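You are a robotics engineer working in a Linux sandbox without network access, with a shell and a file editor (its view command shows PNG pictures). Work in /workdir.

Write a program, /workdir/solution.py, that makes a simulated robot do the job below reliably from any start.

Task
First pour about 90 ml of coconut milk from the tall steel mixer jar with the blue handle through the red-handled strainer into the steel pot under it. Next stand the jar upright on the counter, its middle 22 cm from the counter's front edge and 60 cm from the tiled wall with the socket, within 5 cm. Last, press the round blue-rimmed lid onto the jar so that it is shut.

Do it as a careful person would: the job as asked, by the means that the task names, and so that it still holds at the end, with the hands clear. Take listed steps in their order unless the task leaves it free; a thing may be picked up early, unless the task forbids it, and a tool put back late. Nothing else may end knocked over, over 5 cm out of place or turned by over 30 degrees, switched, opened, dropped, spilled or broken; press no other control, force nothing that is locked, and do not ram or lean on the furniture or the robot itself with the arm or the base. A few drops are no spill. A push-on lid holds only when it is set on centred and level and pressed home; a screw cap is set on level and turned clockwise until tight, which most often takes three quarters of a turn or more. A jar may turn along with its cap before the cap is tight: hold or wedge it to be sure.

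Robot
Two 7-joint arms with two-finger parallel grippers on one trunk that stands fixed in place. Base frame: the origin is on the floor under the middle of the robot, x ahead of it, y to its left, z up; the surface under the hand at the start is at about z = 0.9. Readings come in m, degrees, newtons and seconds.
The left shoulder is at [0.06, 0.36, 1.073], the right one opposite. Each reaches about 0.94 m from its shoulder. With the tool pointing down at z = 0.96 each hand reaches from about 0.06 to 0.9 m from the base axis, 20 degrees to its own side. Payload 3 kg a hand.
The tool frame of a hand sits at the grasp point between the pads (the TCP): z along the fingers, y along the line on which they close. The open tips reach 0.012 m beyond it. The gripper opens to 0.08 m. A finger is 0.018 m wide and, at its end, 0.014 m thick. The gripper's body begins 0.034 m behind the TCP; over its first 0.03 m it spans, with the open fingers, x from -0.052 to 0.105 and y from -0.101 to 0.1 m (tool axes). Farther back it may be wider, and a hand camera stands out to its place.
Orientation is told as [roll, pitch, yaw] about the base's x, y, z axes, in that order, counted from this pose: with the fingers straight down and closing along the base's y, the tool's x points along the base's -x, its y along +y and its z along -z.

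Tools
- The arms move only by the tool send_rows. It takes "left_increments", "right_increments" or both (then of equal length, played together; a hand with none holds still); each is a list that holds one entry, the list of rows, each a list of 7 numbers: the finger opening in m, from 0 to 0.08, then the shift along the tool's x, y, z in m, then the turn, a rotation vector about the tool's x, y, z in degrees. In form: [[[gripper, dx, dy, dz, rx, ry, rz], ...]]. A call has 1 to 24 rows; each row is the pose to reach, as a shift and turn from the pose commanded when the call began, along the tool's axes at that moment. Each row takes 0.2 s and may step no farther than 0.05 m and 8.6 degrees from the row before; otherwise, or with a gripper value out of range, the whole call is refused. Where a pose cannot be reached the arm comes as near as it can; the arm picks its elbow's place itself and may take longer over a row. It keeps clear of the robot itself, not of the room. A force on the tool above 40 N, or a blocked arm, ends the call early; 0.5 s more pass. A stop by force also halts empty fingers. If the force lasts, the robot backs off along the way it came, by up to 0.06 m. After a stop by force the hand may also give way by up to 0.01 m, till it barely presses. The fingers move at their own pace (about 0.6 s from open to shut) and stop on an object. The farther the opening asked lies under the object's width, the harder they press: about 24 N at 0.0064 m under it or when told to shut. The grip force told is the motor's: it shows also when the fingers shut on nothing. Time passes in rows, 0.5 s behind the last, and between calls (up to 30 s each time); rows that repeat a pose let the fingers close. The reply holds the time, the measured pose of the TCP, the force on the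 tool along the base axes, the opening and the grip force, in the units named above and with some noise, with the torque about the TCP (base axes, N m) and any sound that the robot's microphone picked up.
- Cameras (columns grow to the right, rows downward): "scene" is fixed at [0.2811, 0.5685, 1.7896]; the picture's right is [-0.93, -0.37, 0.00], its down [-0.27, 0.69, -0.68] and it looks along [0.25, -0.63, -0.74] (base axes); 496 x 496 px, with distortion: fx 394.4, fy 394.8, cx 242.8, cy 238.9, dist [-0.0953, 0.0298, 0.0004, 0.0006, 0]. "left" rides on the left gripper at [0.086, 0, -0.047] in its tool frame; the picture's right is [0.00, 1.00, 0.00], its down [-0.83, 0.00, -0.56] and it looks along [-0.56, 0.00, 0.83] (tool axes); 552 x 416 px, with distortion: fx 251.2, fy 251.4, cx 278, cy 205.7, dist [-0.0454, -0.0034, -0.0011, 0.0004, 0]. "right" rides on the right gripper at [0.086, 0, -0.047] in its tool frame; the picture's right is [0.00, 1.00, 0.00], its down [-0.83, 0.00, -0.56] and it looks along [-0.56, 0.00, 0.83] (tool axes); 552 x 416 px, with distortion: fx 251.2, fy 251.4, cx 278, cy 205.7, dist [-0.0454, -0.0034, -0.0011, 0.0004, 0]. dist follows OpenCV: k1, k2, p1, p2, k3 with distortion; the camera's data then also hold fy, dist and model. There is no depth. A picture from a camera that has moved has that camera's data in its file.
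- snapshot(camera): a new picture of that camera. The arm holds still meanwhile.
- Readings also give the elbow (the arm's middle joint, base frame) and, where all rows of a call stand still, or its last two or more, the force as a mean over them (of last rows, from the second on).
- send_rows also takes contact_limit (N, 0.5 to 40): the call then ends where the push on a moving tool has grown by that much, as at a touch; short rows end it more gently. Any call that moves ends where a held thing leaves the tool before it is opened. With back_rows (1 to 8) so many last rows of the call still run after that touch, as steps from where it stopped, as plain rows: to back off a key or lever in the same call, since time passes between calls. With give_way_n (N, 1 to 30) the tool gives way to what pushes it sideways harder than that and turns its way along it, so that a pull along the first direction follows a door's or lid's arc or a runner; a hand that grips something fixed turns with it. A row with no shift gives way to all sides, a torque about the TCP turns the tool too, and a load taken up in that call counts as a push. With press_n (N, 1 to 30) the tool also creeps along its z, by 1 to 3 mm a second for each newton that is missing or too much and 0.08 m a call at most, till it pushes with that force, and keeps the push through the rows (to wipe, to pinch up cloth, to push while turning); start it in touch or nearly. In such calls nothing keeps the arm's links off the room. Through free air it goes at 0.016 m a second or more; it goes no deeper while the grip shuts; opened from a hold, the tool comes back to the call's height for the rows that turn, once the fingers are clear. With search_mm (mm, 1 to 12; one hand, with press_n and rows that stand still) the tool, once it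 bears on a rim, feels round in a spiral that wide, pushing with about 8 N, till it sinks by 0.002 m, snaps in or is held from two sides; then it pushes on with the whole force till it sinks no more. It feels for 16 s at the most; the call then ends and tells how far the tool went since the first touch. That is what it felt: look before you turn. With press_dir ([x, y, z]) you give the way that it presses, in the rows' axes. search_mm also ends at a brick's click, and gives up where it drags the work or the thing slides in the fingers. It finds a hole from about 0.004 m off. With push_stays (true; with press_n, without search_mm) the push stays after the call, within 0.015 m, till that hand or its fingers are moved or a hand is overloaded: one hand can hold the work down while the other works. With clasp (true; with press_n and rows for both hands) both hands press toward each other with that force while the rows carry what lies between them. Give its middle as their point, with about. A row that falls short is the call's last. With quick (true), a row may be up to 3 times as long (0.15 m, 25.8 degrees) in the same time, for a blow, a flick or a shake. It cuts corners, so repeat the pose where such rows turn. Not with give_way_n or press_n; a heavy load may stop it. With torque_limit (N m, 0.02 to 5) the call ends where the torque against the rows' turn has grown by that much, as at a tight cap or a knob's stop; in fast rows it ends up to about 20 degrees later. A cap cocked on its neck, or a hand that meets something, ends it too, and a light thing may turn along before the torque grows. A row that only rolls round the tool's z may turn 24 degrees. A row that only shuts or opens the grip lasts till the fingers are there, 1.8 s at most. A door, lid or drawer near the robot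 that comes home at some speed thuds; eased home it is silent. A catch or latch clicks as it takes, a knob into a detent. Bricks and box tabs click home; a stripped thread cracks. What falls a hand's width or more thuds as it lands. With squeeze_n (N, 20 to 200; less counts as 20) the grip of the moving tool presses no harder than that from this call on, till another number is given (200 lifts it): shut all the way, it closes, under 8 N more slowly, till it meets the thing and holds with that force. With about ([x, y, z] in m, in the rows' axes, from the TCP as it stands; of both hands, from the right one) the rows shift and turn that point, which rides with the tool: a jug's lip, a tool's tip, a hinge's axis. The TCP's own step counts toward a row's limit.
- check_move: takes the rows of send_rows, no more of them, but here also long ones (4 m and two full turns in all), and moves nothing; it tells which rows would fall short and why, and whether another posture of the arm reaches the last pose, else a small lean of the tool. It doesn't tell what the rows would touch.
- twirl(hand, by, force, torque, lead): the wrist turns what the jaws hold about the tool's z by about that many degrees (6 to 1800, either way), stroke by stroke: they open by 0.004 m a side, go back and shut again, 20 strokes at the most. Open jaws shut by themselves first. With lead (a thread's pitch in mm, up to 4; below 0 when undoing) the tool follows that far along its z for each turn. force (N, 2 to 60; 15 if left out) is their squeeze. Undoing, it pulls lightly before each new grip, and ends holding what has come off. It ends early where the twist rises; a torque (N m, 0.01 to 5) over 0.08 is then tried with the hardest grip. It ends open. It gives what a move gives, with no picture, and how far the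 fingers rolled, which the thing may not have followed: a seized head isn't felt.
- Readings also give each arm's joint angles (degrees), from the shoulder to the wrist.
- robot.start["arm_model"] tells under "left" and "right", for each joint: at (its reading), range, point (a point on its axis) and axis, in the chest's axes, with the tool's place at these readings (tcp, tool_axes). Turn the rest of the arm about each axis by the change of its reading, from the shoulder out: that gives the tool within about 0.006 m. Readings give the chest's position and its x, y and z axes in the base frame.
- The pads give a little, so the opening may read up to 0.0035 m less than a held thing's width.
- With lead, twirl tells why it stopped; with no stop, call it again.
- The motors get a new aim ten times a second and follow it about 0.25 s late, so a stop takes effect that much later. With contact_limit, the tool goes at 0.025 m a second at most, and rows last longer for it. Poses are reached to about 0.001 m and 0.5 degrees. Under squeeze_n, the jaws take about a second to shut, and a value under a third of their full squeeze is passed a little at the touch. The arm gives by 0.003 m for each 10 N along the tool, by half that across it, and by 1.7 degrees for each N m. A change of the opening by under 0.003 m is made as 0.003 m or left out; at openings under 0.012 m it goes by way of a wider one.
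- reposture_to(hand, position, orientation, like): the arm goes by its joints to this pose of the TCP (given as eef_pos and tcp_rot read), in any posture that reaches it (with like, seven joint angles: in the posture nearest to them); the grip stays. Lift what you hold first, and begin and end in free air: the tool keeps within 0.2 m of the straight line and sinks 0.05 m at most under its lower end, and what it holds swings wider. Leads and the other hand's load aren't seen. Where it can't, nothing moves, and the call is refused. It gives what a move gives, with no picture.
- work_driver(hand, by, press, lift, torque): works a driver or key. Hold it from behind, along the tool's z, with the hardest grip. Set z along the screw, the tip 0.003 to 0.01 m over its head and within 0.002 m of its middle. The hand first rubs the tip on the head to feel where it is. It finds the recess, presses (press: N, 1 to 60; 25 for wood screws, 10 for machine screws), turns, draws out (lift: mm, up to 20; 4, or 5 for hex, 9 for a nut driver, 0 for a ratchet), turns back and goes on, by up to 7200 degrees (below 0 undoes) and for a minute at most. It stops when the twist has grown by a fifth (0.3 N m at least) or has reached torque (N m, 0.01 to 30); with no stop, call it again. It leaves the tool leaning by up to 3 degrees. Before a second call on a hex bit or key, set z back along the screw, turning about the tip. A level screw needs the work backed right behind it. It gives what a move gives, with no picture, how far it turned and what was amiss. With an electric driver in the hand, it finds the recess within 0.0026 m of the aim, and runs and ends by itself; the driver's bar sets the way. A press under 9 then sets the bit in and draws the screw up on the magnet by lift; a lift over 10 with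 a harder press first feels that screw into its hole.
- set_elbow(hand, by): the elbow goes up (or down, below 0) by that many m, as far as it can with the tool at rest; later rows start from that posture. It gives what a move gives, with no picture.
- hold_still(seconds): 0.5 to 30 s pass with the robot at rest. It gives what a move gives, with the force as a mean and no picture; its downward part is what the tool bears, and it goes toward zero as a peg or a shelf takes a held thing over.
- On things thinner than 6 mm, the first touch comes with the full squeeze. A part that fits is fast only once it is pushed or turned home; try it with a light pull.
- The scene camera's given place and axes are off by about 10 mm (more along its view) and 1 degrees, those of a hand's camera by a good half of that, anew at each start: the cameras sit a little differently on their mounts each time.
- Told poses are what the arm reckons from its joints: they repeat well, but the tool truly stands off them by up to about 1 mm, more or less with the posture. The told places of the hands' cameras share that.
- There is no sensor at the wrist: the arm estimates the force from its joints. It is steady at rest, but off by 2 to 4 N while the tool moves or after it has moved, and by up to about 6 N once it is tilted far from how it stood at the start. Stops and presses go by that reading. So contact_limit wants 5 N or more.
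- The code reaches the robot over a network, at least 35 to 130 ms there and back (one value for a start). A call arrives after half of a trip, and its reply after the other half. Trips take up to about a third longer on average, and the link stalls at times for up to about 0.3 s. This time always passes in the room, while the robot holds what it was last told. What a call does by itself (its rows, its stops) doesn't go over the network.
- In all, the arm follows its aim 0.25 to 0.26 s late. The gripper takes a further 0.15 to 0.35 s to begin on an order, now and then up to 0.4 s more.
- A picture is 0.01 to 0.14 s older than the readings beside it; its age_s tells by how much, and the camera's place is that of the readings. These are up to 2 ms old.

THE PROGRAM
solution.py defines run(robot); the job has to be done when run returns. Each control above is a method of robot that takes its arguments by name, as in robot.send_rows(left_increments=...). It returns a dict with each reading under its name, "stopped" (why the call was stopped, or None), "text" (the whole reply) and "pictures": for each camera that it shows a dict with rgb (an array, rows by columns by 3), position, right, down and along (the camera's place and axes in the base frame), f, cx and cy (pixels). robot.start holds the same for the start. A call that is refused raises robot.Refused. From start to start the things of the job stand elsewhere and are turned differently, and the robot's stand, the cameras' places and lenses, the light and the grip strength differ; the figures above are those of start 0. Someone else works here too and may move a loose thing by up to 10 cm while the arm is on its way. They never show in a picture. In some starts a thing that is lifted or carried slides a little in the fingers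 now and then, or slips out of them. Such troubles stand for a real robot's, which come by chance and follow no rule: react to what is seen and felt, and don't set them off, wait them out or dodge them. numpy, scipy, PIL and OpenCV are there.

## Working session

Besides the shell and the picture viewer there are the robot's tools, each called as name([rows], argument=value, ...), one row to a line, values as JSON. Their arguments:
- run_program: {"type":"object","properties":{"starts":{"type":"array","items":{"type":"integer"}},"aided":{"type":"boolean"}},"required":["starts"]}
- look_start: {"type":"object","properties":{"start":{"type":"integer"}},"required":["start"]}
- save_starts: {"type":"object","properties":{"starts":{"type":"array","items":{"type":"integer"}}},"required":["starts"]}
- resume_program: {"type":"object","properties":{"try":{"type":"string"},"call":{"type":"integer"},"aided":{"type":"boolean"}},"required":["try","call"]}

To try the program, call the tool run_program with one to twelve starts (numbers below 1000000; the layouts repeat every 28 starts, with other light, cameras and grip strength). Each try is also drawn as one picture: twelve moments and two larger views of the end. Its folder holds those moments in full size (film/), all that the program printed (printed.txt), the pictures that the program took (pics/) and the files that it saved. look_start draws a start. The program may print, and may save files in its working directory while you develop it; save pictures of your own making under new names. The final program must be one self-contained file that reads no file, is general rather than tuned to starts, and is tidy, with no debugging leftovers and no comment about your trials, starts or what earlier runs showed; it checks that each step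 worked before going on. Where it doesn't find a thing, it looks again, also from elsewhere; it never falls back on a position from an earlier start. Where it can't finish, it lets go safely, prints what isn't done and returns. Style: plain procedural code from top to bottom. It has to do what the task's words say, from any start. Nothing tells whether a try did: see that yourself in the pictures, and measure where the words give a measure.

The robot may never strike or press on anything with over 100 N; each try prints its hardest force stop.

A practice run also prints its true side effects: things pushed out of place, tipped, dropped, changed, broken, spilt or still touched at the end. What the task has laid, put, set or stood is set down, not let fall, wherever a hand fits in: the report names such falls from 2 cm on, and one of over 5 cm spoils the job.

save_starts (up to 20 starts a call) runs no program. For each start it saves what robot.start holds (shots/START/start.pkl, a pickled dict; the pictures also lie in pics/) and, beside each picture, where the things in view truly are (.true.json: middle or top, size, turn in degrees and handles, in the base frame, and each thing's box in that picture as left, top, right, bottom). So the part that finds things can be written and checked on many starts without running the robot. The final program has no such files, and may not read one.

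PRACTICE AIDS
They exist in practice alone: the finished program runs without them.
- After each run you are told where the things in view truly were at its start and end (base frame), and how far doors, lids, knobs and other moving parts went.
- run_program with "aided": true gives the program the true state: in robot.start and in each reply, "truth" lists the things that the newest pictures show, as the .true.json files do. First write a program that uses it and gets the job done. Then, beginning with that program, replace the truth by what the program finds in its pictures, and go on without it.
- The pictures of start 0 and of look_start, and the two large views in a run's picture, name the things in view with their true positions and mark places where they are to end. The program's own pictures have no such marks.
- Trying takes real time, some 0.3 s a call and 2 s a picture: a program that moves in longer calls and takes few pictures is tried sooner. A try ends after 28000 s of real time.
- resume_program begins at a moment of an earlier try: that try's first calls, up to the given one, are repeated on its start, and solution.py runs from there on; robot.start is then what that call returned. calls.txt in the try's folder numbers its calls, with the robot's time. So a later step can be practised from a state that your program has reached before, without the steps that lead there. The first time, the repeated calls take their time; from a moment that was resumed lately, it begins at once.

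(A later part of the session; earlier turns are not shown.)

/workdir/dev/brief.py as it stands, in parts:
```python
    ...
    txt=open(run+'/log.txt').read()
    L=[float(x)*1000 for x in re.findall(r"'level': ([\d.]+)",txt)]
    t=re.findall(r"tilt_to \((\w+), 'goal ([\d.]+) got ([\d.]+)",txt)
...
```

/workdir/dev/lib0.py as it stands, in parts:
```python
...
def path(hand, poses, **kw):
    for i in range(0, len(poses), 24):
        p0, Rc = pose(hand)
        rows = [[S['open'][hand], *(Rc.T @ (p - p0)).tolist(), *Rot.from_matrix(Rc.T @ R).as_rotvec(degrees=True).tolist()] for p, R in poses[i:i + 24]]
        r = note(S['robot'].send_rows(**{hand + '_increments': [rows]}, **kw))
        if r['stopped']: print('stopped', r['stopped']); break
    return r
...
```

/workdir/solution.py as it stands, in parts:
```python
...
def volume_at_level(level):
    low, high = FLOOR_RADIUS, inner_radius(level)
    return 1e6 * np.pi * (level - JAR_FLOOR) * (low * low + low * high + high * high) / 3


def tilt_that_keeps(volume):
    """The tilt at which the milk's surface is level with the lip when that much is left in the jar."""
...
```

run_program(starts=[20607,20102,17,21,120,20708,21112,21011,20910,111], aided=true)

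```text
start 20607: the program ran to its end; ended at 159 s after 125 calls; force stops 0; side effects: spilled 77 ml or g; something was spilt; picture: runs/046_start20607/film.png
truly, at the start (base frame, m): mixer jar middle [0.397, -0.049, 1.008], turned -62.0 degrees; steel pot middle [0.813, 0.161, 0.95], turned -90.0 degrees; black granite counter top [0.7, 0.1, 0.9], turned -90.0 degrees; chilli paste bowl middle [0.535, 0.297, 0.918], turned -90.0 degrees; mixer jar lid middle [0.36, 0.2, 0.925], turned -90.0 degrees; square bowl middle [0.641, 0.317, 0.932], turned -78.0 degrees; square plate middle [0.596, 0.356, 0.908], turned -85.0 degrees; strainer middle [0.747, 0.106, 0.976], turned -139.0 degrees
truly, at the end (base frame, m): mixer jar middle [0.439, -0.095, 1.008], turned 40.0 degrees; steel pot middle [0.813, 0.161, 0.95], turned -90.0 degrees; black granite counter top [0.7, 0.1, 0.9], turned -90.0 degrees; mixer plug middle [0.56, -0.673, 1.11], turned -180.0 degrees; peeled garlic clove middle [0.51, -0.428, 0.908]; garlic bowl middle [0.52, -0.43, 0.912], turned -90.0 degrees; peeled garlic clove middle [0.53, -0.431, 0.908]; mixer jar lid middle [0.36, 0.2, 0.925], turned -90.0 degrees; steel tumbler middle [0.644, -0.287, 0.953], turned -90.0 degrees; strainer middle [0.747, 0.106, 0.976], turned -139.0 degrees; mixer speed dial middle [0.824, -0.156, 0.989], turned to -0.0 degrees (shut 0.0, open 105.0)
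truly, parts that move: socket switch turns from -8 (shut) to 8 (open) degrees: 8 at the start, 8 to 8 on the way, 8 at the end; mixer speed dial turns from 0 (shut) to 105 (open) degrees: -0 at the start, -0 to -0 on the way, -0 at the end; mixer reset button slides from 0 (shut) to 3 (open) mm: -0 at the start, -0 to -0 on the way, -0 at the end
Not done: standing the jar at its place, shutting the jar (measurement only).

start 20102: the program ran to its end; ended at 283 s after 223 calls; force stops 0; side effects: spilled 66 ml or g; something was spilt; picture: runs/046_start20102/film.png
truly, at the start (base frame, m): mixer jar middle [0.419, -0.025, 1.008], turned -6.0 degrees; steel pot middle [0.813, 0.161, 0.95], turned -90.0 degrees; black granite counter top [0.7, 0.1, 0.9], turned -90.0 degrees; steel tumbler middle [0.644, -0.287, 0.953], turned -90.0 degrees; chilli paste bowl middle [0.535, 0.297, 0.918], turned -90.0 degrees; mixer speed dial middle [0.824, -0.156, 0.989], turned to -0.0 degrees (shut 0.0, open 105.0); mixer jar lid middle [0.36, 0.2, 0.925], turned -90.0 degrees; square bowl middle [0.641, 0.317, 0.932], turned -79.0 degrees; peeled garlic clove middle [0.51, -0.428, 0.908]; garlic bowl middle [0.52, -0.43, 0.912], turned -90.0 degrees; peeled garlic clove middle [0.53, -0.431, 0.908]; square plate middle [0.596, 0.356, 0.908], turned -85.0 degrees; mixer coupler middle [0.928, -0.202, 1.084], turned to -0.0 degrees (shut 0.0, open 360.0)
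truly, at the end (base frame, m): mixer jar middle [0.441, -0.093, 1.008], turned 40.0 degrees; steel pot middle [0.813, 0.161, 0.95], turned -90.0 degrees; black granite counter top [0.7, 0.1, 0.9], turned -90.0 degrees; mixer plug middle [0.56, -0.673, 1.11], turned 180.0 degrees; peeled garlic clove middle [0.51, -0.428, 0.908]; garlic bowl middle [0.52, -0.43, 0.912], turned -90.0 degrees; peeled garlic clove middle [0.53, -0.431, 0.908]; top right counter unit drawer middle [0.453, -0.445, 0.779], slid to 0.0 (shut 0.0, open 0.475); mixer jar lid middle [0.36, 0.2, 0.925], turned -90.0 degrees; steel tumbler middle [0.644, -0.287, 0.953], turned -90.0 degrees; strainer middle [0.747, 0.106, 0.976], turned -139.0 degrees; mixer speed dial middle [0.824, -0.156, 0.989], turned to -0.0 degrees (shut 0.0, open 105.0)
truly, parts that move: mixer speed dial turns from 0 (shut) to 105 (open) degrees: -0 at the start, -0 to -0 on the way, -0 at the end; mixer coupler turns from 0 (shut) to 360 (open) degrees: -0 at the start, -0 to -0 on the way, -0 at the end; top right counter unit drawer slides from 0 (shut) to 475 (open) mm: 0 at the start, 0 to 0 on the way, 0 at the end; socket switch turns from -8 (shut) to 8 (open) degrees: 8 at the start, 8 to 8 on the way, 8 at the end; mixer reset button slides from 0 (shut) to 3 (open) mm: -0 at the start, -0 to -0 on the way, -0 at the end
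Not done: standing the jar at its place, shutting the jar (measurement only).

start 17: the program ran to its end; ended at 172 s after 133 calls; force stops 0; side effects: spilled 71 ml or g; something was spilt; picture: runs/046_start17/film.png
truly, at the start (base frame, m): mixer jar middle [0.425, -0.023, 1.008], turned -115.0 degrees; steel pot middle [0.813, 0.161, 0.95], turned -90.0 degrees; black granite counter top [0.7, 0.1, 0.9], turned -90.0 degrees; steel tumbler middle [0.644, -0.287, 0.953], turned -90.0 degrees; jar safety pin middle [0.892, -0.17, 1.079], slid to -0.0 (shut 0.0, open 0.004); mixer speed dial middle [0.824, -0.156, 0.989], turned to -0.0 degrees (shut 0.0, open 105.0); mixer coupler middle [0.928, -0.202, 1.084], turned to -0.0 degrees (shut 0.0, open 360.0); peeled garlic clove middle [0.53, -0.431, 0.908]; garlic bowl middle [0.52, -0.43, 0.912], turned -90.0 degrees; peeled garlic clove middle [0.51, -0.428, 0.908]; mixer cord middle [0.797, -0.323, 0.918]; mixer jar lid middle [0.36, 0.2, 0.925], turned -90.0 degrees; mixer reset button middle [0.89, -0.096, 0.986], slid to -0.0 (shut 0.0, open 0.003); mixer grinder middle [0.928, -0.202, 1.0], turned -132.0 degrees
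truly, at the end (base frame, m): mixer jar middle [0.436, -0.086, 1.008], turned 40.0 degrees; steel pot middle [0.813, 0.161, 0.95], turned -90.0 degrees; black granite counter top [0.7, 0.1, 0.9], turned -90.0 degrees; mixer plug middle [0.56, -0.673, 1.11], turned 180.0 degrees; peeled garlic clove middle [0.51, -0.428, 0.908]; garlic bowl middle [0.52, -0.43, 0.912], turned -90.0 degrees; peeled garlic clove middle [0.53, -0.431, 0.908]; mixer jar lid middle [0.36, 0.2, 0.925], turned -90.0 degrees; steel tumbler middle [0.644, -0.287, 0.953], turned -90.0 degrees; strainer middle [0.747, 0.106, 0.976], turned -139.0 degrees; chilli paste bowl middle [0.535, 0.297, 0.918], turned -90.0 degrees
truly, parts that move: jar safety pin slides from 0 (shut) to 4 (open) mm: -0 at the start, -0 to -0 on the way, -0 at the end; mixer speed dial turns from 0 (shut) to 105 (open) degrees: -0 at the start, -0 to -0 on the way, -0 at the end; mixer coupler turns from 0 (shut) to 360 (open) degrees: -0 at the start, -0 to -0 on the way, -0 at the end; mixer reset button slides from 0 (shut) to 3 (open) mm: -0 at the start, -0 to -0 on the way, -0 at the end; socket switch turns from -8 (shut) to 8 (open) degrees: 8 at the start, 8 to 8 on the way, 8 at the end
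Not done: standing the jar at its place, shutting the jar (measurement only).

start 21: the program ran to its end; ended at 156 s after 127 calls; force stops 0; side effects: spilled 89 ml or g; something was spilt; picture: runs/046_start21/film.png
truly, at the start (base frame, m): mixer jar middle [0.407, 0.07, 1.008], turned 12.0 degrees; steel pot middle [0.813, 0.211, 0.95], turned -90.0 degrees; black granite counter top [0.7, 0.15, 0.9], turned -90.0 degrees; steel tumbler middle [0.644, -0.237, 0.953], turned -90.0 degrees; mixer jar lid middle [0.36, 0.25, 0.925], turned -90.0 degrees; chilli paste bowl middle [0.535, 0.347, 0.918], turned -90.0 degrees; mixer speed dial middle [0.824, -0.106, 0.989], turned to -0.0 degrees (shut 0.0, open 105.0); square bowl middle [0.641, 0.367, 0.932], turned -78.0 degrees; mixer coupler middle [0.928, -0.152, 1.084], turned to -0.0 degrees (shut 0.0, open 360.0); square plate middle [0.596, 0.406, 0.908], turned -85.0 degrees; peeled garlic clove middle [0.51, -0.378, 0.908]; garlic bowl middle [0.52, -0.38, 0.912], turned -90.0 degrees; peeled garlic clove middle [0.53, -0.381, 0.908]; mixer cord middle [0.797, -0.273, 0.918]
truly, at the end (base frame, m): mixer jar middle [0.44, -0.034, 1.008], turned 40.0 degrees; steel pot middle [0.813, 0.211, 0.95], turned -90.0 degrees; black granite counter top [0.7, 0.15, 0.9], turned -90.0 degrees; socket switch middle [0.482, -0.63, 1.109], turned to 8.0 degrees (shut -8.0, open 8.0); mixer plug middle [0.56, -0.623, 1.11], turned -180.0 degrees; peeled garlic clove middle [0.51, -0.378, 0.908]; garlic bowl middle [0.52, -0.38, 0.912], turned -90.0 degrees; peeled garlic clove middle [0.53, -0.381, 0.908]; mixer jar lid middle [0.36, 0.25, 0.925], turned -90.0 degrees;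 top right counter unit drawer middle [0.453, -0.395, 0.779], slid to 0.0 (shut 0.0, open 0.475); steel tumbler middle [0.644, -0.237, 0.953], turned -90.0 degrees; strainer middle [0.747, 0.156, 0.976], turned -139.0 degrees; chilli paste bowl middle [0.535, 0.347, 0.918], turned -90.0 degrees
truly, parts that move: mixer speed dial turns from 0 (shut) to 105 (open) degrees: -0 at the start, -0 to -0 on the way, -0 at the end; mixer coupler turns from 0 (shut) to 360 (open) degrees: -0 at the start, -0 to -0 on the way, -0 at the end; top right counter unit drawer slides from 0 (shut) to 475 (open) mm: 0 at the start, 0 to 0 on the way, 0 at the end; socket switch turns from -8 (shut) to 8 (open) degrees: 8 at the start, 8 to 8 on the way, 8 at the end; mixer reset button slides from 0 (shut) to 3 (open) mm: -0 at the start, -0 to -0 on the way, -0 at the end
Not done: standing the jar at its place, shutting the jar (measurement only).

start 120: the program ran to its end; ended at 159 s after 124 calls; force stops 0; side effects: spilled 85 ml or g; something was spilt; picture: runs/046_start120/film.png
truly, at the start (base frame, m): mixer jar middle [0.413, 0.06, 1.008], turned -17.0 degrees; steel pot middle [0.813, 0.211, 0.95], turned -90.0 degrees; black granite counter top [0.7, 0.15, 0.9], turned -90.0 degrees; square bowl middle [0.641, 0.367, 0.932], turned -79.0 degrees; chilli paste bowl middle [0.535, 0.347, 0.918], turned -90.0 degrees; square plate middle [0.596, 0.406, 0.908], turned -85.0 degrees; strainer middle [0.747, 0.156, 0.976], turned -139.0 degrees; steel tumbler middle [0.644, -0.237, 0.953], turned -90.0 degrees
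truly, at the end (base frame, m): mixer jar middle [0.44, -0.025, 1.008], turned 40.0 degrees; steel pot middle [0.813, 0.211, 0.95], turned -90.0 degrees; black granite counter top [0.7, 0.15, 0.9], turned -90.0 degrees; socket switch middle [0.482, -0.63, 1.109], turned to 8.0 degrees (shut -8.0, open 8.0); peeled garlic clove middle [0.51, -0.378, 0.908]; mixer plug middle [0.56, -0.623, 1.11], turned 180.0 degrees; garlic bowl middle [0.52, -0.38, 0.912], turned -90.0 degrees; peeled garlic clove middle [0.53, -0.381, 0.908]; mixer jar lid middle [0.36, 0.25, 0.925], turned -90.0 degrees; top right counter unit drawer middle [0.453, -0.395, 0.779], slid to 0.0 (shut 0.0, open 0.475); steel tumbler middle [0.644, -0.237, 0.953], turned -90.0 degrees; strainer middle [0.747, 0.156, 0.976], turned -139.0 degrees; chilli paste bowl middle [0.535, 0.347, 0.918], turned -90.0 degrees
truly, parts that move: socket switch turns from -8 (shut) to 8 (open) degrees: 8 at the start, 8 to 8 on the way, 8 at the end; mixer speed dial turns from 0 (shut) to 105 (open) degrees: -0 at the start, -0 to -0 on the way, -0 at the end; mixer reset button slides from 0 (shut) to 3 (open) mm: -0 at the start, -0 to -0 on the way, -0 at the end; top right counter unit drawer slides from 0 (shut) to 475 (open) mm: 0 at the start, 0 to 0 on the way, 0 at the end
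Not done: standing the jar at its place, shutting the jar (measurement only).

start 20708: the program ran to its end; ended at 158 s after 124 calls; force stops 0; side effects: spilled 86 ml or g; something was spilt; picture: runs/046_start20708/film.png
truly, at the start (base frame, m): mixer jar middle [0.416, 0.011, 1.008], turned -72.0 degrees; steel pot middle [0.813, 0.211, 0.95], turned -90.0 degrees; black granite counter top [0.7, 0.15, 0.9], turned -90.0 degrees; steel tumbler middle [0.644, -0.237, 0.953], turned -90.0 degrees; square bowl middle [0.641, 0.367, 0.932], turned -78.0 degrees; chilli paste bowl middle [0.535, 0.347, 0.918], turned -90.0 degrees; strainer middle [0.747, 0.156, 0.976], turned -139.0 degrees; square plate middle [0.596, 0.406, 0.908], turned -85.0 degrees; mixer speed dial middle [0.824, -0.106, 0.989], turned to -0.0 degrees (shut 0.0, open 105.0); coconut pulp middle [0.811, 0.21, 0.967]; mixer jar lid middle [0.36, 0.25, 0.925], turned -90.0 degrees; mixer coupler middle [0.928, -0.152, 1.084], turned to -0.0 degrees (shut 0.0, open 360.0); peeled garlic clove middle [0.51, -0.378, 0.908]; garlic bowl middle [0.52, -0.38, 0.912], turned -90.0 degrees; peeled garlic clove middle [0.53, -0.381, 0.908]
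truly, at the end (base frame, m): mixer jar middle [0.444, -0.029, 1.008], turned 39.0 degrees; steel pot middle [0.813, 0.211, 0.95], turned -90.0 degrees; black granite counter top [0.7, 0.15, 0.9], turned -90.0 degrees; socket switch middle [0.482, -0.63, 1.109], turned to 8.0 degrees (shut -8.0, open 8.0); peeled garlic clove middle [0.51, -0.378, 0.908]; garlic bowl middle [0.52, -0.38, 0.912], turned -90.0 degrees; peeled garlic clove middle [0.53, -0.381, 0.908]; mixer jar lid middle [0.36, 0.25, 0.925], turned -90.0 degrees; top right counter unit drawer middle [0.453, -0.395, 0.779], slid to 0.0 (shut 0.0, open 0.475); steel tumbler middle [0.644, -0.237, 0.953], turned -90.0 degrees; strainer middle [0.747, 0.156, 0.976], turned -139.0 degrees; chilli paste bowl middle [0.535, 0.347, 0.918], turned -90.0 degrees
truly, parts that move: mixer speed dial turns from 0 (shut) to 105 (open) degrees: -0 at the start, -0 to -0 on the way, -0 at the end; mixer coupler turns from 0 (shut) to 360 (open) degrees: -0 at the start, -0 to -0 on the way, -0 at the end; socket switch turns from -8 (shut) to 8 (open) degrees: 8 at the start, 8 to 8 on the way, 8 at the end; mixer reset button slides from 0 (shut) to 3 (open) mm: -0 at the start, -0 to -0 on the way, -0 at the end; top right counter unit drawer slides from 0 (shut) to 475 (open) mm: 0 at the start, 0 to 0 on the way, 0 at the end
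Not done: standing the jar at its place, shutting the jar (measurement only).

start 21112: the program ran to its end; ended at 165 s after 128 calls; force stops 0; side effects: spilled 82 ml or g; something was spilt; picture: runs/046_start21112/film.png
truly, at the start (base frame, m): mixer jar middle [0.411, -0.024, 1.008], turned -84.0 degrees; steel pot middle [0.813, 0.161, 0.95], turned -90.0 degrees; black granite counter top [0.7, 0.1, 0.9], turned -90.0 degrees; chilli paste bowl middle [0.535, 0.297, 0.918], turned -90.0 degrees; square bowl middle [0.641, 0.317, 0.932], turned -78.0 degrees; steel tumbler middle [0.644, -0.287, 0.953], turned -90.0 degrees
truly, at the end (base frame, m): mixer jar middle [0.442, -0.087, 1.008], turned 39.0 degrees; steel pot middle [0.813, 0.161, 0.95], turned -90.0 degrees; black granite counter top [0.7, 0.1, 0.9], turned -90.0 degrees; socket switch middle [0.482, -0.68, 1.109], turned to 8.0 degrees (shut -8.0, open 8.0); mixer plug middle [0.56, -0.673, 1.11], turned -180.0 degrees; peeled garlic clove middle [0.51, -0.428, 0.908]; garlic bowl middle [0.52, -0.43, 0.912], turned -90.0 degrees; peeled garlic clove middle [0.53, -0.431, 0.908]; mixer jar lid middle [0.36, 0.2, 0.925], turned -90.0 degrees; steel tumbler middle [0.644, -0.287, 0.953], turned -90.0 degrees; strainer middle [0.747, 0.106, 0.976], turned -139.0 degrees; chilli paste bowl middle [0.535, 0.297, 0.918], turned -90.0 degrees; mixer speed dial middle [0.824, -0.156, 0.989], turned to -0.0 degrees (shut 0.0, open 105.0)
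truly, parts that move: socket switch turns from -8 (shut) to 8 (open) degrees: 8 at the start, 8 to 8 on the way, 8 at the end; mixer speed dial turns from 0 (shut) to 105 (open) degrees: -0 at the start, -0 to -0 on the way, -0 at the end; mixer reset button slides from 0 (shut) to 3 (open) mm: -0 at the start, -0 to -0 on the way, -0 at the end
Not done: standing the jar at its place, shutting the jar (measurement only).

start 21011: the program ran to its end; ended at 165 s after 125 calls; force stops 0; side effects: spilled 85 ml or g; something was spilt; picture: runs/046_start21011/film.png
truly, at the start (base frame, m): mixer jar middle [0.409, -0.02, 1.008], turned -53.0 degrees; steel pot middle [0.813, 0.161, 0.95], turned -90.0 degrees; black granite counter top [0.7, 0.1, 0.9], turned -90.0 degrees; steel tumbler middle [0.644, -0.287, 0.953], turned -90.0 degrees; mixer speed dial middle [0.824, -0.156, 0.989], turned to -0.0 degrees (shut 0.0, open 105.0); square bowl middle [0.641, 0.317, 0.932], turned -79.0 degrees; chilli paste bowl middle [0.535, 0.297, 0.918], turned -90.0 degrees; square plate middle [0.596, 0.356, 0.908], turned -85.0 degrees; mixer coupler middle [0.928, -0.202, 1.084], turned to -0.0 degrees (shut 0.0, open 360.0); mixer reset button middle [0.89, -0.096, 0.986], slid to -0.0 (shut 0.0, open 0.003); strainer middle [0.747, 0.106, 0.976], turned -139.0 degrees; measuring jug middle [0.6, 0.635, 0.972], turned -110.0 degrees; mixer grinder middle [0.928, -0.202, 1.0], turned -132.0 degrees; mixer cord middle [0.797, -0.323, 0.918]; coconut pulp middle [0.811, 0.16, 0.967]; mixer jar lid middle [0.36, 0.2, 0.925], turned -90.0 degrees
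truly, at the end (base frame, m): mixer jar middle [0.441, -0.085, 1.008], turned 40.0 degrees; steel pot middle [0.813, 0.161, 0.95], turned -90.0 degrees; black granite counter top [0.7, 0.1, 0.9], turned -90.0 degrees; mixer plug middle [0.56, -0.673, 1.11], turned 180.0 degrees; peeled garlic clove middle [0.51, -0.428, 0.908]; garlic bowl middle [0.52, -0.43, 0.912], turned -90.0 degrees; peeled garlic clove middle [0.53, -0.431, 0.908]; mixer jar lid middle [0.36, 0.2, 0.925], turned -90.0 degrees; top right counter unit drawer middle [0.453, -0.445, 0.779], slid to 0.0 (shut 0.0, open 0.475); steel tumbler middle [0.644, -0.287, 0.953], turned -90.0 degrees; strainer middle [0.747, 0.106, 0.976], turned -139.0 degrees; chilli paste bowl middle [0.535, 0.297, 0.918], turned -90.0 degrees
truly, parts that move: mixer speed dial turns from 0 (shut) to 105 (open) degrees: -0 at the start, -0 to -0 on the way, -0 at the end; mixer coupler turns from 0 (shut) to 360 (open) degrees: -0 at the start, -0 to -0 on the way, -0 at the end; mixer reset button slides from 0 (shut) to 3 (open) mm: -0 at the start, -0 to -0 on the way, -0 at the end; top right counter unit drawer slides from 0 (shut) to 475 (open) mm: 0 at the start, 0 to 0 on the way, 0 at the end; socket switch turns from -8 (shut) to 8 (open) degrees: 8 at the start, 8 to 8 on the way, 8 at the end
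Not done: standing the jar at its place, shutting the jar (measurement only).

start 20910: the program ran to its end; ended at 208 s after 169 calls; force stops 0; side effects: spilled 86 ml or g; something was spilt; picture: runs/046_start20910/film.png
truly, at the start (base frame, m): mixer jar middle [0.472, 0.046, 1.008], turned 32.0 degrees; steel pot middle [0.863, 0.211, 0.95], turned -90.0 degrees; black granite counter top [0.75, 0.15, 0.9], turned -90.0 degrees; steel tumbler middle [0.694, -0.237, 0.953], turned -90.0 degrees; chilli paste bowl middle [0.585, 0.347, 0.918], turned -90.0 degrees; square bowl middle [0.691, 0.367, 0.932], turned -79.0 degrees; mixer speed dial middle [0.874, -0.106, 0.989], turned to -0.0 degrees (shut 0.0, open 105.0); strainer middle [0.797, 0.156, 0.976], turned -139.0 degrees; mixer jar lid middle [0.41, 0.25, 0.925], turned -90.0 degrees; square plate middle [0.646, 0.406, 0.908], turned -85.0 degrees; peeled garlic clove middle [0.56, -0.379, 0.908]; garlic bowl middle [0.57, -0.38, 0.912], turned -90.0 degrees; peeled garlic clove middle [0.58, -0.381, 0.908]
truly, at the end (base frame, m): mixer jar middle [0.489, -0.029, 1.008], turned 40.0 degrees; steel pot middle [0.863, 0.211, 0.95], turned -90.0 degrees; black granite counter top [0.75, 0.15, 0.9], turned -90.0 degrees; peeled garlic clove middle [0.56, -0.379, 0.908]; garlic bowl middle [0.57, -0.38, 0.912], turned -90.0 degrees; mixer plug middle [0.61, -0.623, 1.11], turned 180.0 degrees; peeled garlic clove middle [0.58, -0.381, 0.908]; mixer jar lid middle [0.41, 0.25, 0.925], turned -90.0 degrees; top right counter unit drawer middle [0.503, -0.395, 0.779], slid to 0.0 (shut 0.0, open 0.475); steel tumbler middle [0.694, -0.237, 0.953], turned -90.0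 degrees; strainer middle [0.797, 0.156, 0.976], turned -139.0 degrees; chilli paste bowl middle [0.585, 0.347, 0.918], turned -90.0 degrees
truly, parts that move: mixer speed dial turns from 0 (shut) to 105 (open) degrees: -0 at the start, -0 to -0 on the way, -0 at the end; socket switch turns from -8 (shut) to 8 (open) degrees: 8 at the start, 8 to 8 on the way, 8 at the end; mixer reset button slides from 0 (shut) to 3 (open) mm: -0 at the start, -0 to -0 on the way, -0 at the end; top right counter unit drawer slides from 0 (shut) to 475 (open) mm: 0 at the start, 0 to 0 on the way, 0 at the end
Not done: standing the jar at its place, shutting the jar (measurement only).

start 111: the program ran to its end; ended at 168 s after 125 calls; force stops 0; side effects: spilled 86 ml or g; something was spilt; picture: runs/046_start111/film.png
truly, at the start (base frame, m): mixer jar middle [0.397, -0.049, 1.008], turned -62.0 degrees; steel pot middle [0.813, 0.161, 0.95], turned -90.0 degrees; black granite counter top [0.7, 0.1, 0.9], turned -90.0 degrees; steel tumbler middle [0.644, -0.287, 0.953], turned -90.0 degrees; jar safety pin middle [0.893, -0.17, 1.079], slid to -0.0 (shut 0.0, open 0.004); mixer speed dial middle [0.824, -0.156, 0.989], turned to -0.0 degrees (shut 0.0, open 105.0); peeled garlic clove middle [0.53, -0.431, 0.908]; garlic bowl middle [0.52, -0.43, 0.912], turned -90.0 degrees; peeled garlic clove middle [0.51, -0.428, 0.908]; mixer coupler middle [0.928, -0.202, 1.084], turned to -0.0 degrees (shut 0.0, open 360.0); mixer cord middle [0.797, -0.323, 0.918]; strainer middle [0.747, 0.106, 0.976], turned -139.0 degrees; chilli paste bowl middle [0.535, 0.297, 0.918], turned -90.0 degrees; square bowl middle [0.641, 0.317, 0.932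], turned -78.0 degrees; mixer jar lid middle [0.36, 0.2, 0.925], turned -90.0 degrees
truly, at the end (base frame, m): mixer jar middle [0.44, -0.098, 1.008], turned 40.0 degrees; steel pot middle [0.813, 0.161, 0.95], turned -90.0 degrees; black granite counter top [0.7, 0.1, 0.9], turned -90.0 degrees; mixer plug middle [0.56, -0.673, 1.11], turned -180.0 degrees; peeled garlic clove middle [0.51, -0.428, 0.908]; garlic bowl middle [0.52, -0.43, 0.912], turned -90.0 degrees; peeled garlic clove middle [0.53, -0.431, 0.908]; mixer jar lid middle [0.36, 0.2, 0.925], turned -90.0 degrees; steel tumbler middle [0.644, -0.287, 0.953], turned -90.0 degrees; strainer middle [0.747, 0.106, 0.976], turned -139.0 degrees; mixer speed dial middle [0.824, -0.156, 0.989], turned to -0.0 degrees (shut 0.0, open 105.0)
truly, parts that move: jar safety pin slides from 0 (shut) to 4 (open) mm: -0 at the start, -0 to -0 on the way, -0 at the end; mixer speed dial turns from 0 (shut) to 105 (open) degrees: -0 at the start, -0 to -0 on the way, -0 at the end; mixer coupler turns from 0 (shut) to 360 (open) degrees: -0 at the start, -0 to -0 on the way, -0 at the end; socket switch turns from -8 (shut) to 8 (open) degrees: 8 at the start, 8 to 8 on the way, 8 at the end; mixer reset button slides from 0 (shut) to 3 (open) mm: -0 at the start, -0 to -0 on the way, -0 at the end
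Not done: standing the jar at its place, shutting the jar (measurement only).
```

```bash
cd /workdir && cp dev/old/solution_043.py solution.py; cat > dev/p1.py <<'E'
import re,sys,numpy as np
sys.path.insert(0,'/tmp'); from sol import *
TRUE={'044_start20203':91,'044_start20405':87,'044_start20102':84,'044_start20607':69,'046_start20607':77,'046_start20102':66,'046_start17':71,'046_start21':89,'046_start120':85,'046_start20708':86,'046_start21112':82,'046_start21011':85,'046_start20910':86,'046_start111':86}
vs=np.arange(5,170.); ts=np.array([tilt_that_keeps(v) for v in vs])
for k,true in TRUE.items():
    t=open('runs/%s/log.txt'%k).read()
    L=[float(x) for x in re.findall(r"'level': ([\d.]+)",t)]
    goal,got,brg,up,lean,sy,sz=map(float,re.findall(r"tilt_to \(True, 'goal ([\d.]+) got ([\d.]+)', \{'side': 1, 'bearing': ([-\d.]+), 'upright': ([-\d.]+), 'lean': ([-\d.]+), 'stripe': \[([-\d.]+), ([-\d.]+)",t)[-1])
    pre=t[:t.rindex('tilt_to (True')]
    S=[(int(a),float(b),float(c),float(d),float(e),float(f)) for a,b,c,d,e,f in re.findall(r"(\d+) read_stripe \(([-\d.]+), \[([-\d.]+), ([-\d.]+)\], ([\d.]+), \[[-\d.]+, [-\d.]+, ([-\d.]+)\]",pre)]
    i=max(j for j,s in enumerate(S) if s[4]>0.07); above=S[i-1] if S[i-1][4]>0.07 else None
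    F=re.findall(r"at grip \[[-\d.]+, [-\d.]+, ([-\d.]+)\]",pre)
    model=volume_at_level(L[0])-np.interp(got,ts[::-1],vs[::-1])
    hold=S[-1][0]-min(s[0] for s in S[i:] if s[5]>S[-1][5]-0.45)
    print('%-15s true %d model %.0f err %+.0f | L %s | got %.2f up %+.2f above %s lean %.2f z %.0f y %.0f | pre z %.1f roll %.1f F %s hold %ds'%(k,true,model,true-model,' '.join('%.1f'%(1000*l) for l in L),got,up,above and '%+.2f'%(above[1]+above[5]),lean,1000*sz,1000*sy,S[i][3],S[i][5],F[-1:] ,hold))
E
python dev/p1.py
```

```text
044_start20203  true 91 model 94 err -3 | L 58.4 58.5 58.7 58.1 47.2 | got 81.59 up +0.23 above +0.02 lean 0.09 z -1 y 18 | pre z -3.0 roll -0.2 F [] hold 14s
044_start20405  true 87 model 88 err -1 | L 56.9 46.1 | got 82.27 up +0.01 above None lean 3.07 z 1 y 18 | pre z -2.0 roll 0.1 F [] hold 13s
044_start20102  true 84 model 94 err -10 | L 60.0 52.7 | got 80.53 up +0.09 above None lean 3.23 z 3 y 18 | pre z -3.5 roll 0.2 F [] hold 14s
044_start20607  true 69 model 87 err -18 | L 60.2 53.5 | got 80.12 up -0.41 above None lean 2.42 z 1 y 18 | pre z -1.5 roll 0.3 F [] hold 20s
046_start20607  true 77 model 89 err -12 | L 60.4 53.0 | got 80.09 up -0.44 above -0.55 lean 2.48 z -0 y 18 | pre z -2.0 roll -0.1 F ['-1.9'] hold 14s
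046_start20102  true 66 model 87 err -21 | L 60.0 60.1 60.2 54.1 | got 80.19 up +0.07 above +0.03 lean 3.59 z 3 y 18 | pre z -2.0 roll -0.3 F ['-0.1'] hold 14s
046_start17     true 71 model 87 err -16 | L 59.8 53.2 | got 80.33 up +0.01 above -0.11 lean -0.27 z 10 y 19 | pre z -4.0 roll 0.2 F ['0.5'] hold 18s
046_start21     true 89 model 95 err -6 | L 59.8 51.4 | got 80.75 up -0.27 above -0.43 lean 1.35 z -0 y 20 | pre z -2.0 roll 0.1 F ['-0.2'] hold 15s
046_start120    true 85 model 87 err -2 | L 59.8 52.4 | got 80.33 up +0.06 above -0.13 lean 3.53 z -0 y 18 | pre z -3.5 roll 0.0 F ['1.1'] hold 16s
046_start20708  true 86 model 87 err -1 | L 59.3 51.0 | got 80.60 up +0.00 above -0.01 lean 0.40 z -2 y 18 | pre z -4.0 roll 0.3 F ['-0.2'] hold 14s
046_start21112  true 82 model 95 err -13 | L 58.7 50.9 | got 81.47 up +0.08 above -0.06 lean 1.47 z -1 y 18 | pre z -3.5 roll 0.0 F ['1.0'] hold 14s
046_start21011  true 85 model 91 err -6 | L 58.0 48.3 | got 81.70 up +0.01 above -0.03 lean 0.70 z -1 y 20 | pre z -2.5 roll -0.1 F ['1.8'] hold 14s
046_start20910  true 86 model 88 err -2 | L 57.6 57.7 46.8 | got 81.76 up +0.13 above +0.14 lean 3.96 z 3 y 18 | pre z -2.5 roll -0.2 F ['-0.3'] hold 14s
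046_start111    true 86 model 88 err -2 | L 57.1 46.4 | got 82.14 up -0.31 above -0.26 lean 3.24 z 0 y 18 | pre z -3.0 roll 0.1 F ['0.7'] hold 14s
```

```bash
cd /workdir && ls dev dev/old | head -80 && cat dev/job2.py
```

```text
dev:
brief.py
cal.py
cam.py
core.py
data.py
debug.py
e1.py
e10.py
e11.py
e12.py
e2.py
e3.py
e4.py
e5.py
e6.py
e7.py
e8.py
e9.py
job.py
job2.py
kin.py
lev.py
levels.pkl
lib0.py
m1.py
m10.py
m11.py
m12.py
m13.py
m14.py
m15.py
m16.py
m17.py
m18.py
m2.py
m3.py
m4.py
m5.py
m6.py
m7.py
m8.py
m9.py
old
p1.py
plot.py
reach.py
scenes0.png
scenes1.png
scenes2.png
sheet.py
surv.py
t1.py
t10.py
t11.py
t12.py
t13.py
t14.py
t15.py
t2.py
t3.py
t4.py
t5.py
t6.py
t7.py
t8.py
t9.py
truth.py
vis.py
x1.py
x10.py
x2.py
x3.py
x4.py
x5.py
x6.py
x7.py
x8.py
x9.py
z0.png


def shift_jar(robot, jar, goal, on_the_way=None):
    """Take the jar and stand it at the goal, after doing on_the_way(hold). Returns the jar as it is seen then.

    A jar that slides as it is lifted is set down again, and one that had to be taken with the fingers swapped
    is only turned on the spot, both ready for the next grip."""
    place = jar['rim']
    try:
        hold = take_jar(robot, jar)
        if hold and hold['side'] < 0:
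            lower_jar(robot, hold, place, HANDLE_TURNED)
        elif hold:
            if slide(hold) < SAFE_SLIDE:
                carry(robot, hold, FOOT, at_height(place, 0.12), hold['bearing'], 0)
            if slide(hold) >= SAFE_SLIDE:
                lower_jar(robot, hold, place, hold['bearing'])
            else:
                if on_the_way:
                    on_the_way(hold)
                place = goal
                put_jar(robot, hold, goal, HANDLE_AT_GOAL)
    except Slipped:
        pass
    clear_hand(robot)
    return locate_jar(robot, at_height(place, RIM_HEIGHT))


def stand_jar(robot, jar, goal):
    for _ in range(8):
        if gap(jar['rim'], goal) < 0.015:
            return jar
        jar = shift_jar(robot, jar, goal)
    raise Trouble('the jar would not stand at its place')


# ---------------------------------------------------------------- pouring

def volume_at_level(level):
    low, high = FLOOR_RADIUS, inner_radius(level)
    return 1e6 * np.pi * (level - JAR_FLOOR) * (low * low + low * high + high * high) / 3


def tilt_that_keeps(volume):
    """The tilt at which the milk's surface is level with the lip when that much is left in the jar."""
    tilts = np.arange(86.0, 40.0, -0.1)
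    angles = np.radians(tilts)[:, None]
    heights, step = np.linspace(JAR_FLOOR, JAR_HEIGHT, 400, retstep=True)
    radii = inner_radius(heights)
    depths = np.clip(radii - radii[-1] + (JAR_HEIGHT - heights) / np.tan(angles), 0, 2 * radii)
    arcs = np.arccos(1 - depths / radii)
    kept = 1e6 * step * (radii ** 2 * (arcs - np.sin(arcs) * np.cos(arcs))).sum(1)
    return np.interp(volume, kept, tilts) + MILK_HEAD


def jar_tilt(hold):
    return np.degrees(np.arccos(-tool_axes(tool_pose('left')[1] + (0, 0, hold['lean']))[2, 2]))


def tilt_to(robot, hold, goal):
    """Creep up to that tilt about the lip and stay till the milk has run out, whatever the jar does in the fingers."""
    settled = 0
    for _ in range(30):
        rest(robot, 4.0 if settled else 0.5)
        check_hold(robot, hold)
        missing = goal - jar_tilt(hold)
        if missing > 0.25:
            by = min(missing * 0.7, 3.0)
            count = int(np.ceil(by / 0.3))
            rows = [[ON_JAR, 0, 0, 0, -by * (k + 1) / count, 0, 0] for k in range(count)]
            if send(robot, 'left', rows, about=jar_point(hold, *LIP).tolist())['stopped']:
                return False
            settled = 0
        elif settled == 3:
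            return True
        else:
            settled += 1
    return False


def strainer_moved(robot, pot):
    """Whether the scene camera now shows the strainer's red handle where it has not shown it before."""
    state['scenes'].append(make_shot(robot.snapshot(camera='scene')['pictures']['scene']))
    grid = pot + np.mgrid[-0.3:0.3:0.004, -0.3:0.3:0.004, 0:1].T[0]
    *before, now = (sample(shot, 'red', grid) > 0.4 for shot in state['scenes'])
    return np.sum(now & ~ndimage.binary_dilation(np.any(before, 0), iterations=3)) > 70


def pour(robot, hold, pot, full):
    """Carry the jar to the pot, pour, and bring it back out. False if the pour wasn't completed."""
    onset = tilt_that_keeps(full)
    steep = min(onset - 7, 70)
    sag = JAR_HEIGHT * np.cos(np.radians(steep + 4))

    def stations(centre):
        bearing = bearing_of(centre - LEFT_SHOULDER)
        way = [(0.36, 0.325, 30), (0.2, 0.17 + sag, steep - 2),
               (0.018, 0.14 + sag, steep), (0.018, 0.11 + sag, onset - 4)]
        return [(at_height(centre - back * heading(bearing), height), bearing, tilt) for back, height, tilt in way]

    if carry(robot, hold, LIP, *stations(pot)[0]) or slide(hold) > SAFE_SLIDE:
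        return False
    strainer_moved(robot, pot)
    rest(robot)
    rings = [ring for ring in ring_candidates(snap(robot, 'left'), 'light', POT_HEIGHT, [(POT_RADIUS, 1)], 0.35)
             if gap(ring, pot) < 0.13]
    if not rings:
        return False
    passed, poured = [], False
    for station in stations(rings[0]):
        if carry(robot, hold, LIP, *station) or slide(hold) > MOST_SLIDE:
            break
        passed.append(station)
    else:
        poured = not strainer_moved(robot, pot) and tilt_to(robot, hold, tilt_that_keeps(full - POUR_ML))
        carry(robot, hold, LIP, *passed.pop(), turn=2)
        rest(robot, 2.0)
    for station in reversed(passed):
        carry(robot, hold, LIP, *station)
    return poured


def strain_milk(robot, jar, goal):
    """Pour the asked amount and set the jar down.

    The level before gives the tilt. The level after is a rough check, as the outline of shallow milk is blurred;
    in doubt the same tilt is held once more, which can't pour too much."""
    full = volume_at_level(jar['level'])
    pours = []
    for _ in range(10):
        pot = find(robot, spot_pot, 'pot with the strainer')
        jar = shift_jar(robot, jar, goal, lambda hold: pours.append(pour(robot, hold, pot, full)))
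        gone = full - volume_at_level(jar['level'])
        if sum(pours) > (0 if gone > 0.3 * POUR_ML else 1):
            return jar
    raise Trouble('the jar could not be tilted over the strainer')


# ---------------------------------------------------------------- the lid

def fit_lid(shot, centre):
    """The centre and the lean (a rotation) of the lid's ring, from close by. None if it isn't there."""
    def levelled(values):
        back = Rotation.from_rotvec([*values[3:], 0]).inv().as_matrix()
        return dict(shot, place=back @ (shot['place'] - values[:3]), axes=back @ shot['axes'])

    values = np.r_[centre, 0, 0]
    for width in (0.02, 0.012, 0.006, 0.003):
        rays = edge_rays(levelled(values), 'blue', np.zeros(3), LID_RADIUS, width)
        if len(rays) < 30:
            return None
        values = robust_fit(lambda guess: ring_misses(levelled(guess), rays, np.zeros(3), LID_RADIUS), values).x
    outwards = heading(np.arange(0.0, 360.0, 2.0))
    inside, outside = (sample(levelled(values), 'blue', (LID_RADIUS + by) * outwards) for by in (-0.002, 0.002))
    if np.sum(inside - outside > 0.15) < 60:
        return None
    return values[:3], Rotation.from_rotvec([*values[3:], 0])


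def take_lid(robot, lid):
    """Grip the lid by its knob and lift it a little. False if it wasn't got."""
    for above in (max(CLEAR_HEIGHT + COUNTER - lid[2], 0.1), 0.075):
        move(robot, 'left', lid + above * UP, LID_ATTITUDE, step=0.03)
        rest(robot)
        seen = fit_lid(snap(robot, 'left'), lid)
        if seen is None or gap(seen[0], lid) > 0.02:
            return False
        lid = np.r_[seen[0][:2], lid[2]]
    knob = seen[0] + (KNOB_HEIGHT - LID_RING_HEIGHT) * UP
    if glide(robot, 'left', knob, LID_ATTITUDE, step=0.005, contact_limit=8):
        return False
    if not 0.028 < set_fingers(robot, SHUT) < 0.04:
        return False
    glide(robot, 'left', knob + 0.03 * UP, LID_ATTITUDE, step=0.006)
    return True


def held_lid(robot):
    """The centre of the lid's ring in the tool's frame, and the attitude that brings the lid level.

    The fingers centre the knob better than a picture can, so the lid counts as centred unless it has clearly slid."""
    if rest(robot)['left_opening'] < 0.015:
        raise Slipped('the lid has left the fingers')
    position, attitude = tool_pose('left')
    axes = tool_axes(attitude)
    expected = position + axes @ (0, 0, KNOB_HEIGHT - LID_RING_HEIGHT)
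    seen, lean = fit_lid(snap(robot, 'left'), expected) or (expected, Rotation.identity())
    centre = axes.T @ (seen - position)
    level = (lean.inv() * Rotation.from_euler('ZYX', attitude, degrees=True)).as_euler('ZYX', degrees=True)
    if np.hypot(*centre[:2]) < 0.003 and np.hypot(*level[1:]) < 2.8:
        return centre * UP, LID_ATTITUDE
    return centre, level


def bring_lid(robot, place, base, **options):
    """Bring the held lid level to place, its underside at that height. Tells at what height that ended up."""
    centre, attitude = held_lid(robot)
    glide(robot, 'left', at_height(place, base + LID_RING_HEIGHT), attitude, centre, **options)
    position, attitude = tool_pose('left')
    return (position + tool_axes(attitude) @ centre)[2] - LID_RING_HEIGHT - COUNTER


def snapped():
    return 'snap' in str(state['reading'].get('heard'))


def lifted_load(robot, place):
    """The weight that hangs on the hand once the lid has been drawn up just clear of the jar's mouth."""
    for base in (0.013, 0.018):
        bring_lid(robot, place, LID_SEAT + base, step=0.005)
    return -rest(robot)['left_contact_force'][2]


def touch_down(robot, place):
    """Lower the held lid till it bears. True if that is at the height of its seat."""
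    base = bring_lid(robot, place, LID_SEAT - 0.008, step=0.002, contact_limit=6)
    return bool(state['reading']['stopped']) and abs(base - LID_SEAT) < 0.006


def seat_lid(robot, rim):
    """Set the held lid into the jar's mouth and push it home, if need be again from slightly aside.

    It is home when it is heard to snap, or when the jar comes up with it at a light pull."""
    bring_lid(robot, rim, LID_SEAT + 0.05, step=0.03)
    loose = state.setdefault('loose lid', lifted_load(robot, rim))
    for place in (rim, *(rim + 0.002 * heading(np.array([90.0, 0.0, 270.0, 180.0])))):
        bring_lid(robot, place, LID_SEAT + 0.018)
        if touch_down(robot, place):
            down = (tool_axes(tool_pose('left')[1]).T @ -UP).tolist()
            for force in (12, 22, 30):
                if not snapped():
                    send(robot, 'left', [[SHUT, 0, 0, 0, 0, 0, 0]] * 10, press_n=force, press_dir=down)
        if snapped():
            return True
        if lifted_load(robot, place) > loose + JAR_WEIGHT / 2:
            touch_down(robot, place)
            return True
    return False


def put_lid_on(robot, lid, rim, free):
    """Take the lid and press it onto the jar. A lid that stays loose is laid down at the free place."""
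    try:
        if take_lid(robot, lid):
            bring_lid(robot, lid, LID_SEAT + 0.05, step=0.03)
            if seat_lid(robot, rim):
                return True
            bring_lid(robot, rim, LID_SEAT + 0.05, step=0.01)
            bring_lid(robot, free, LID_SEAT + 0.05, step=0.03)
            bring_lid(robot, free, -0.005, step=0.005, contact_limit=8)
    except Slipped:
        pass
    return False


def shut_jar(robot, jar, goal):
    lid = free = find(robot, spot_lid, 'lid')
    for _ in range(6):
        shut = put_lid_on(robot, lid, jar['rim'], free)
        clear_hand(robot)
        lid = find(robot, spot_lid, 'lid', jar['rim'] if shut else lid)
        on_jar = lid[2] > COUNTER + LID_SEAT
        if shut and on_jar and gap(lid, goal) < 0.03:
            return
        if shut:
            raise Trouble('the shut jar is not seen at its place')
        if not on_jar:
            free, jar = lid, stand_jar(robot, locate_jar(robot, jar['rim']), goal)
    raise Trouble('the lid would not snap on')


# ---------------------------------------------------------------- the job

def let_go(robot):
    """Lower whatever is held till it stands on something, then open the fingers and take the hand away."""
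    position, attitude = tool_pose('left')
    if state['reading']['left_opening'] > state['opening']['left'] + 0.005:
        glide(robot, 'left', position, attitude * (1, 0, 0), turn=3)
        glide(robot, 'left', at_height(position, 0.03), attitude * (1, 0, 0), step=0.005, contact_limit=9)
    clear_hand(robot)


def run(robot):
    state.update(reading=robot.start, opening={'left': OPEN, 'right': OPEN},
                 mount={'left': np.zeros(6), 'right': np.zeros(6)},
                 scenes=[make_shot(robot.start['pictures']['scene'])])
    position, attitude = tool_pose('left')
    shot, back = make_shot(robot.start['pictures']['left']), tool_axes(attitude).T
    state['camera on tool'] = {'place': back @ (shot['place'] - position), 'axes': back @ shot['axes']}
    to_do = ['pouring the milk', 'standing the jar at its place', 'shutting the jar']
    try:
        wall = park_by_wall(robot)
        jar = locate_jar(robot)
        goal = find_goal(robot, wall) - 0.01 * heading(HANDLE_AT_GOAL)
        jar = strain_milk(robot, jar, goal)
        to_do.pop(0)
        jar = stand_jar(robot, jar, goal)
        to_do.pop(0)
        shut_jar(robot, jar, goal)
        glide(robot, 'left', HAND_CLEAR, np.zeros(3))
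    except (Trouble, robot.Refused) as trouble:
        print('Not done: %s (%s).' % (', '.join(to_do), trouble))
        let_go(robot)
```

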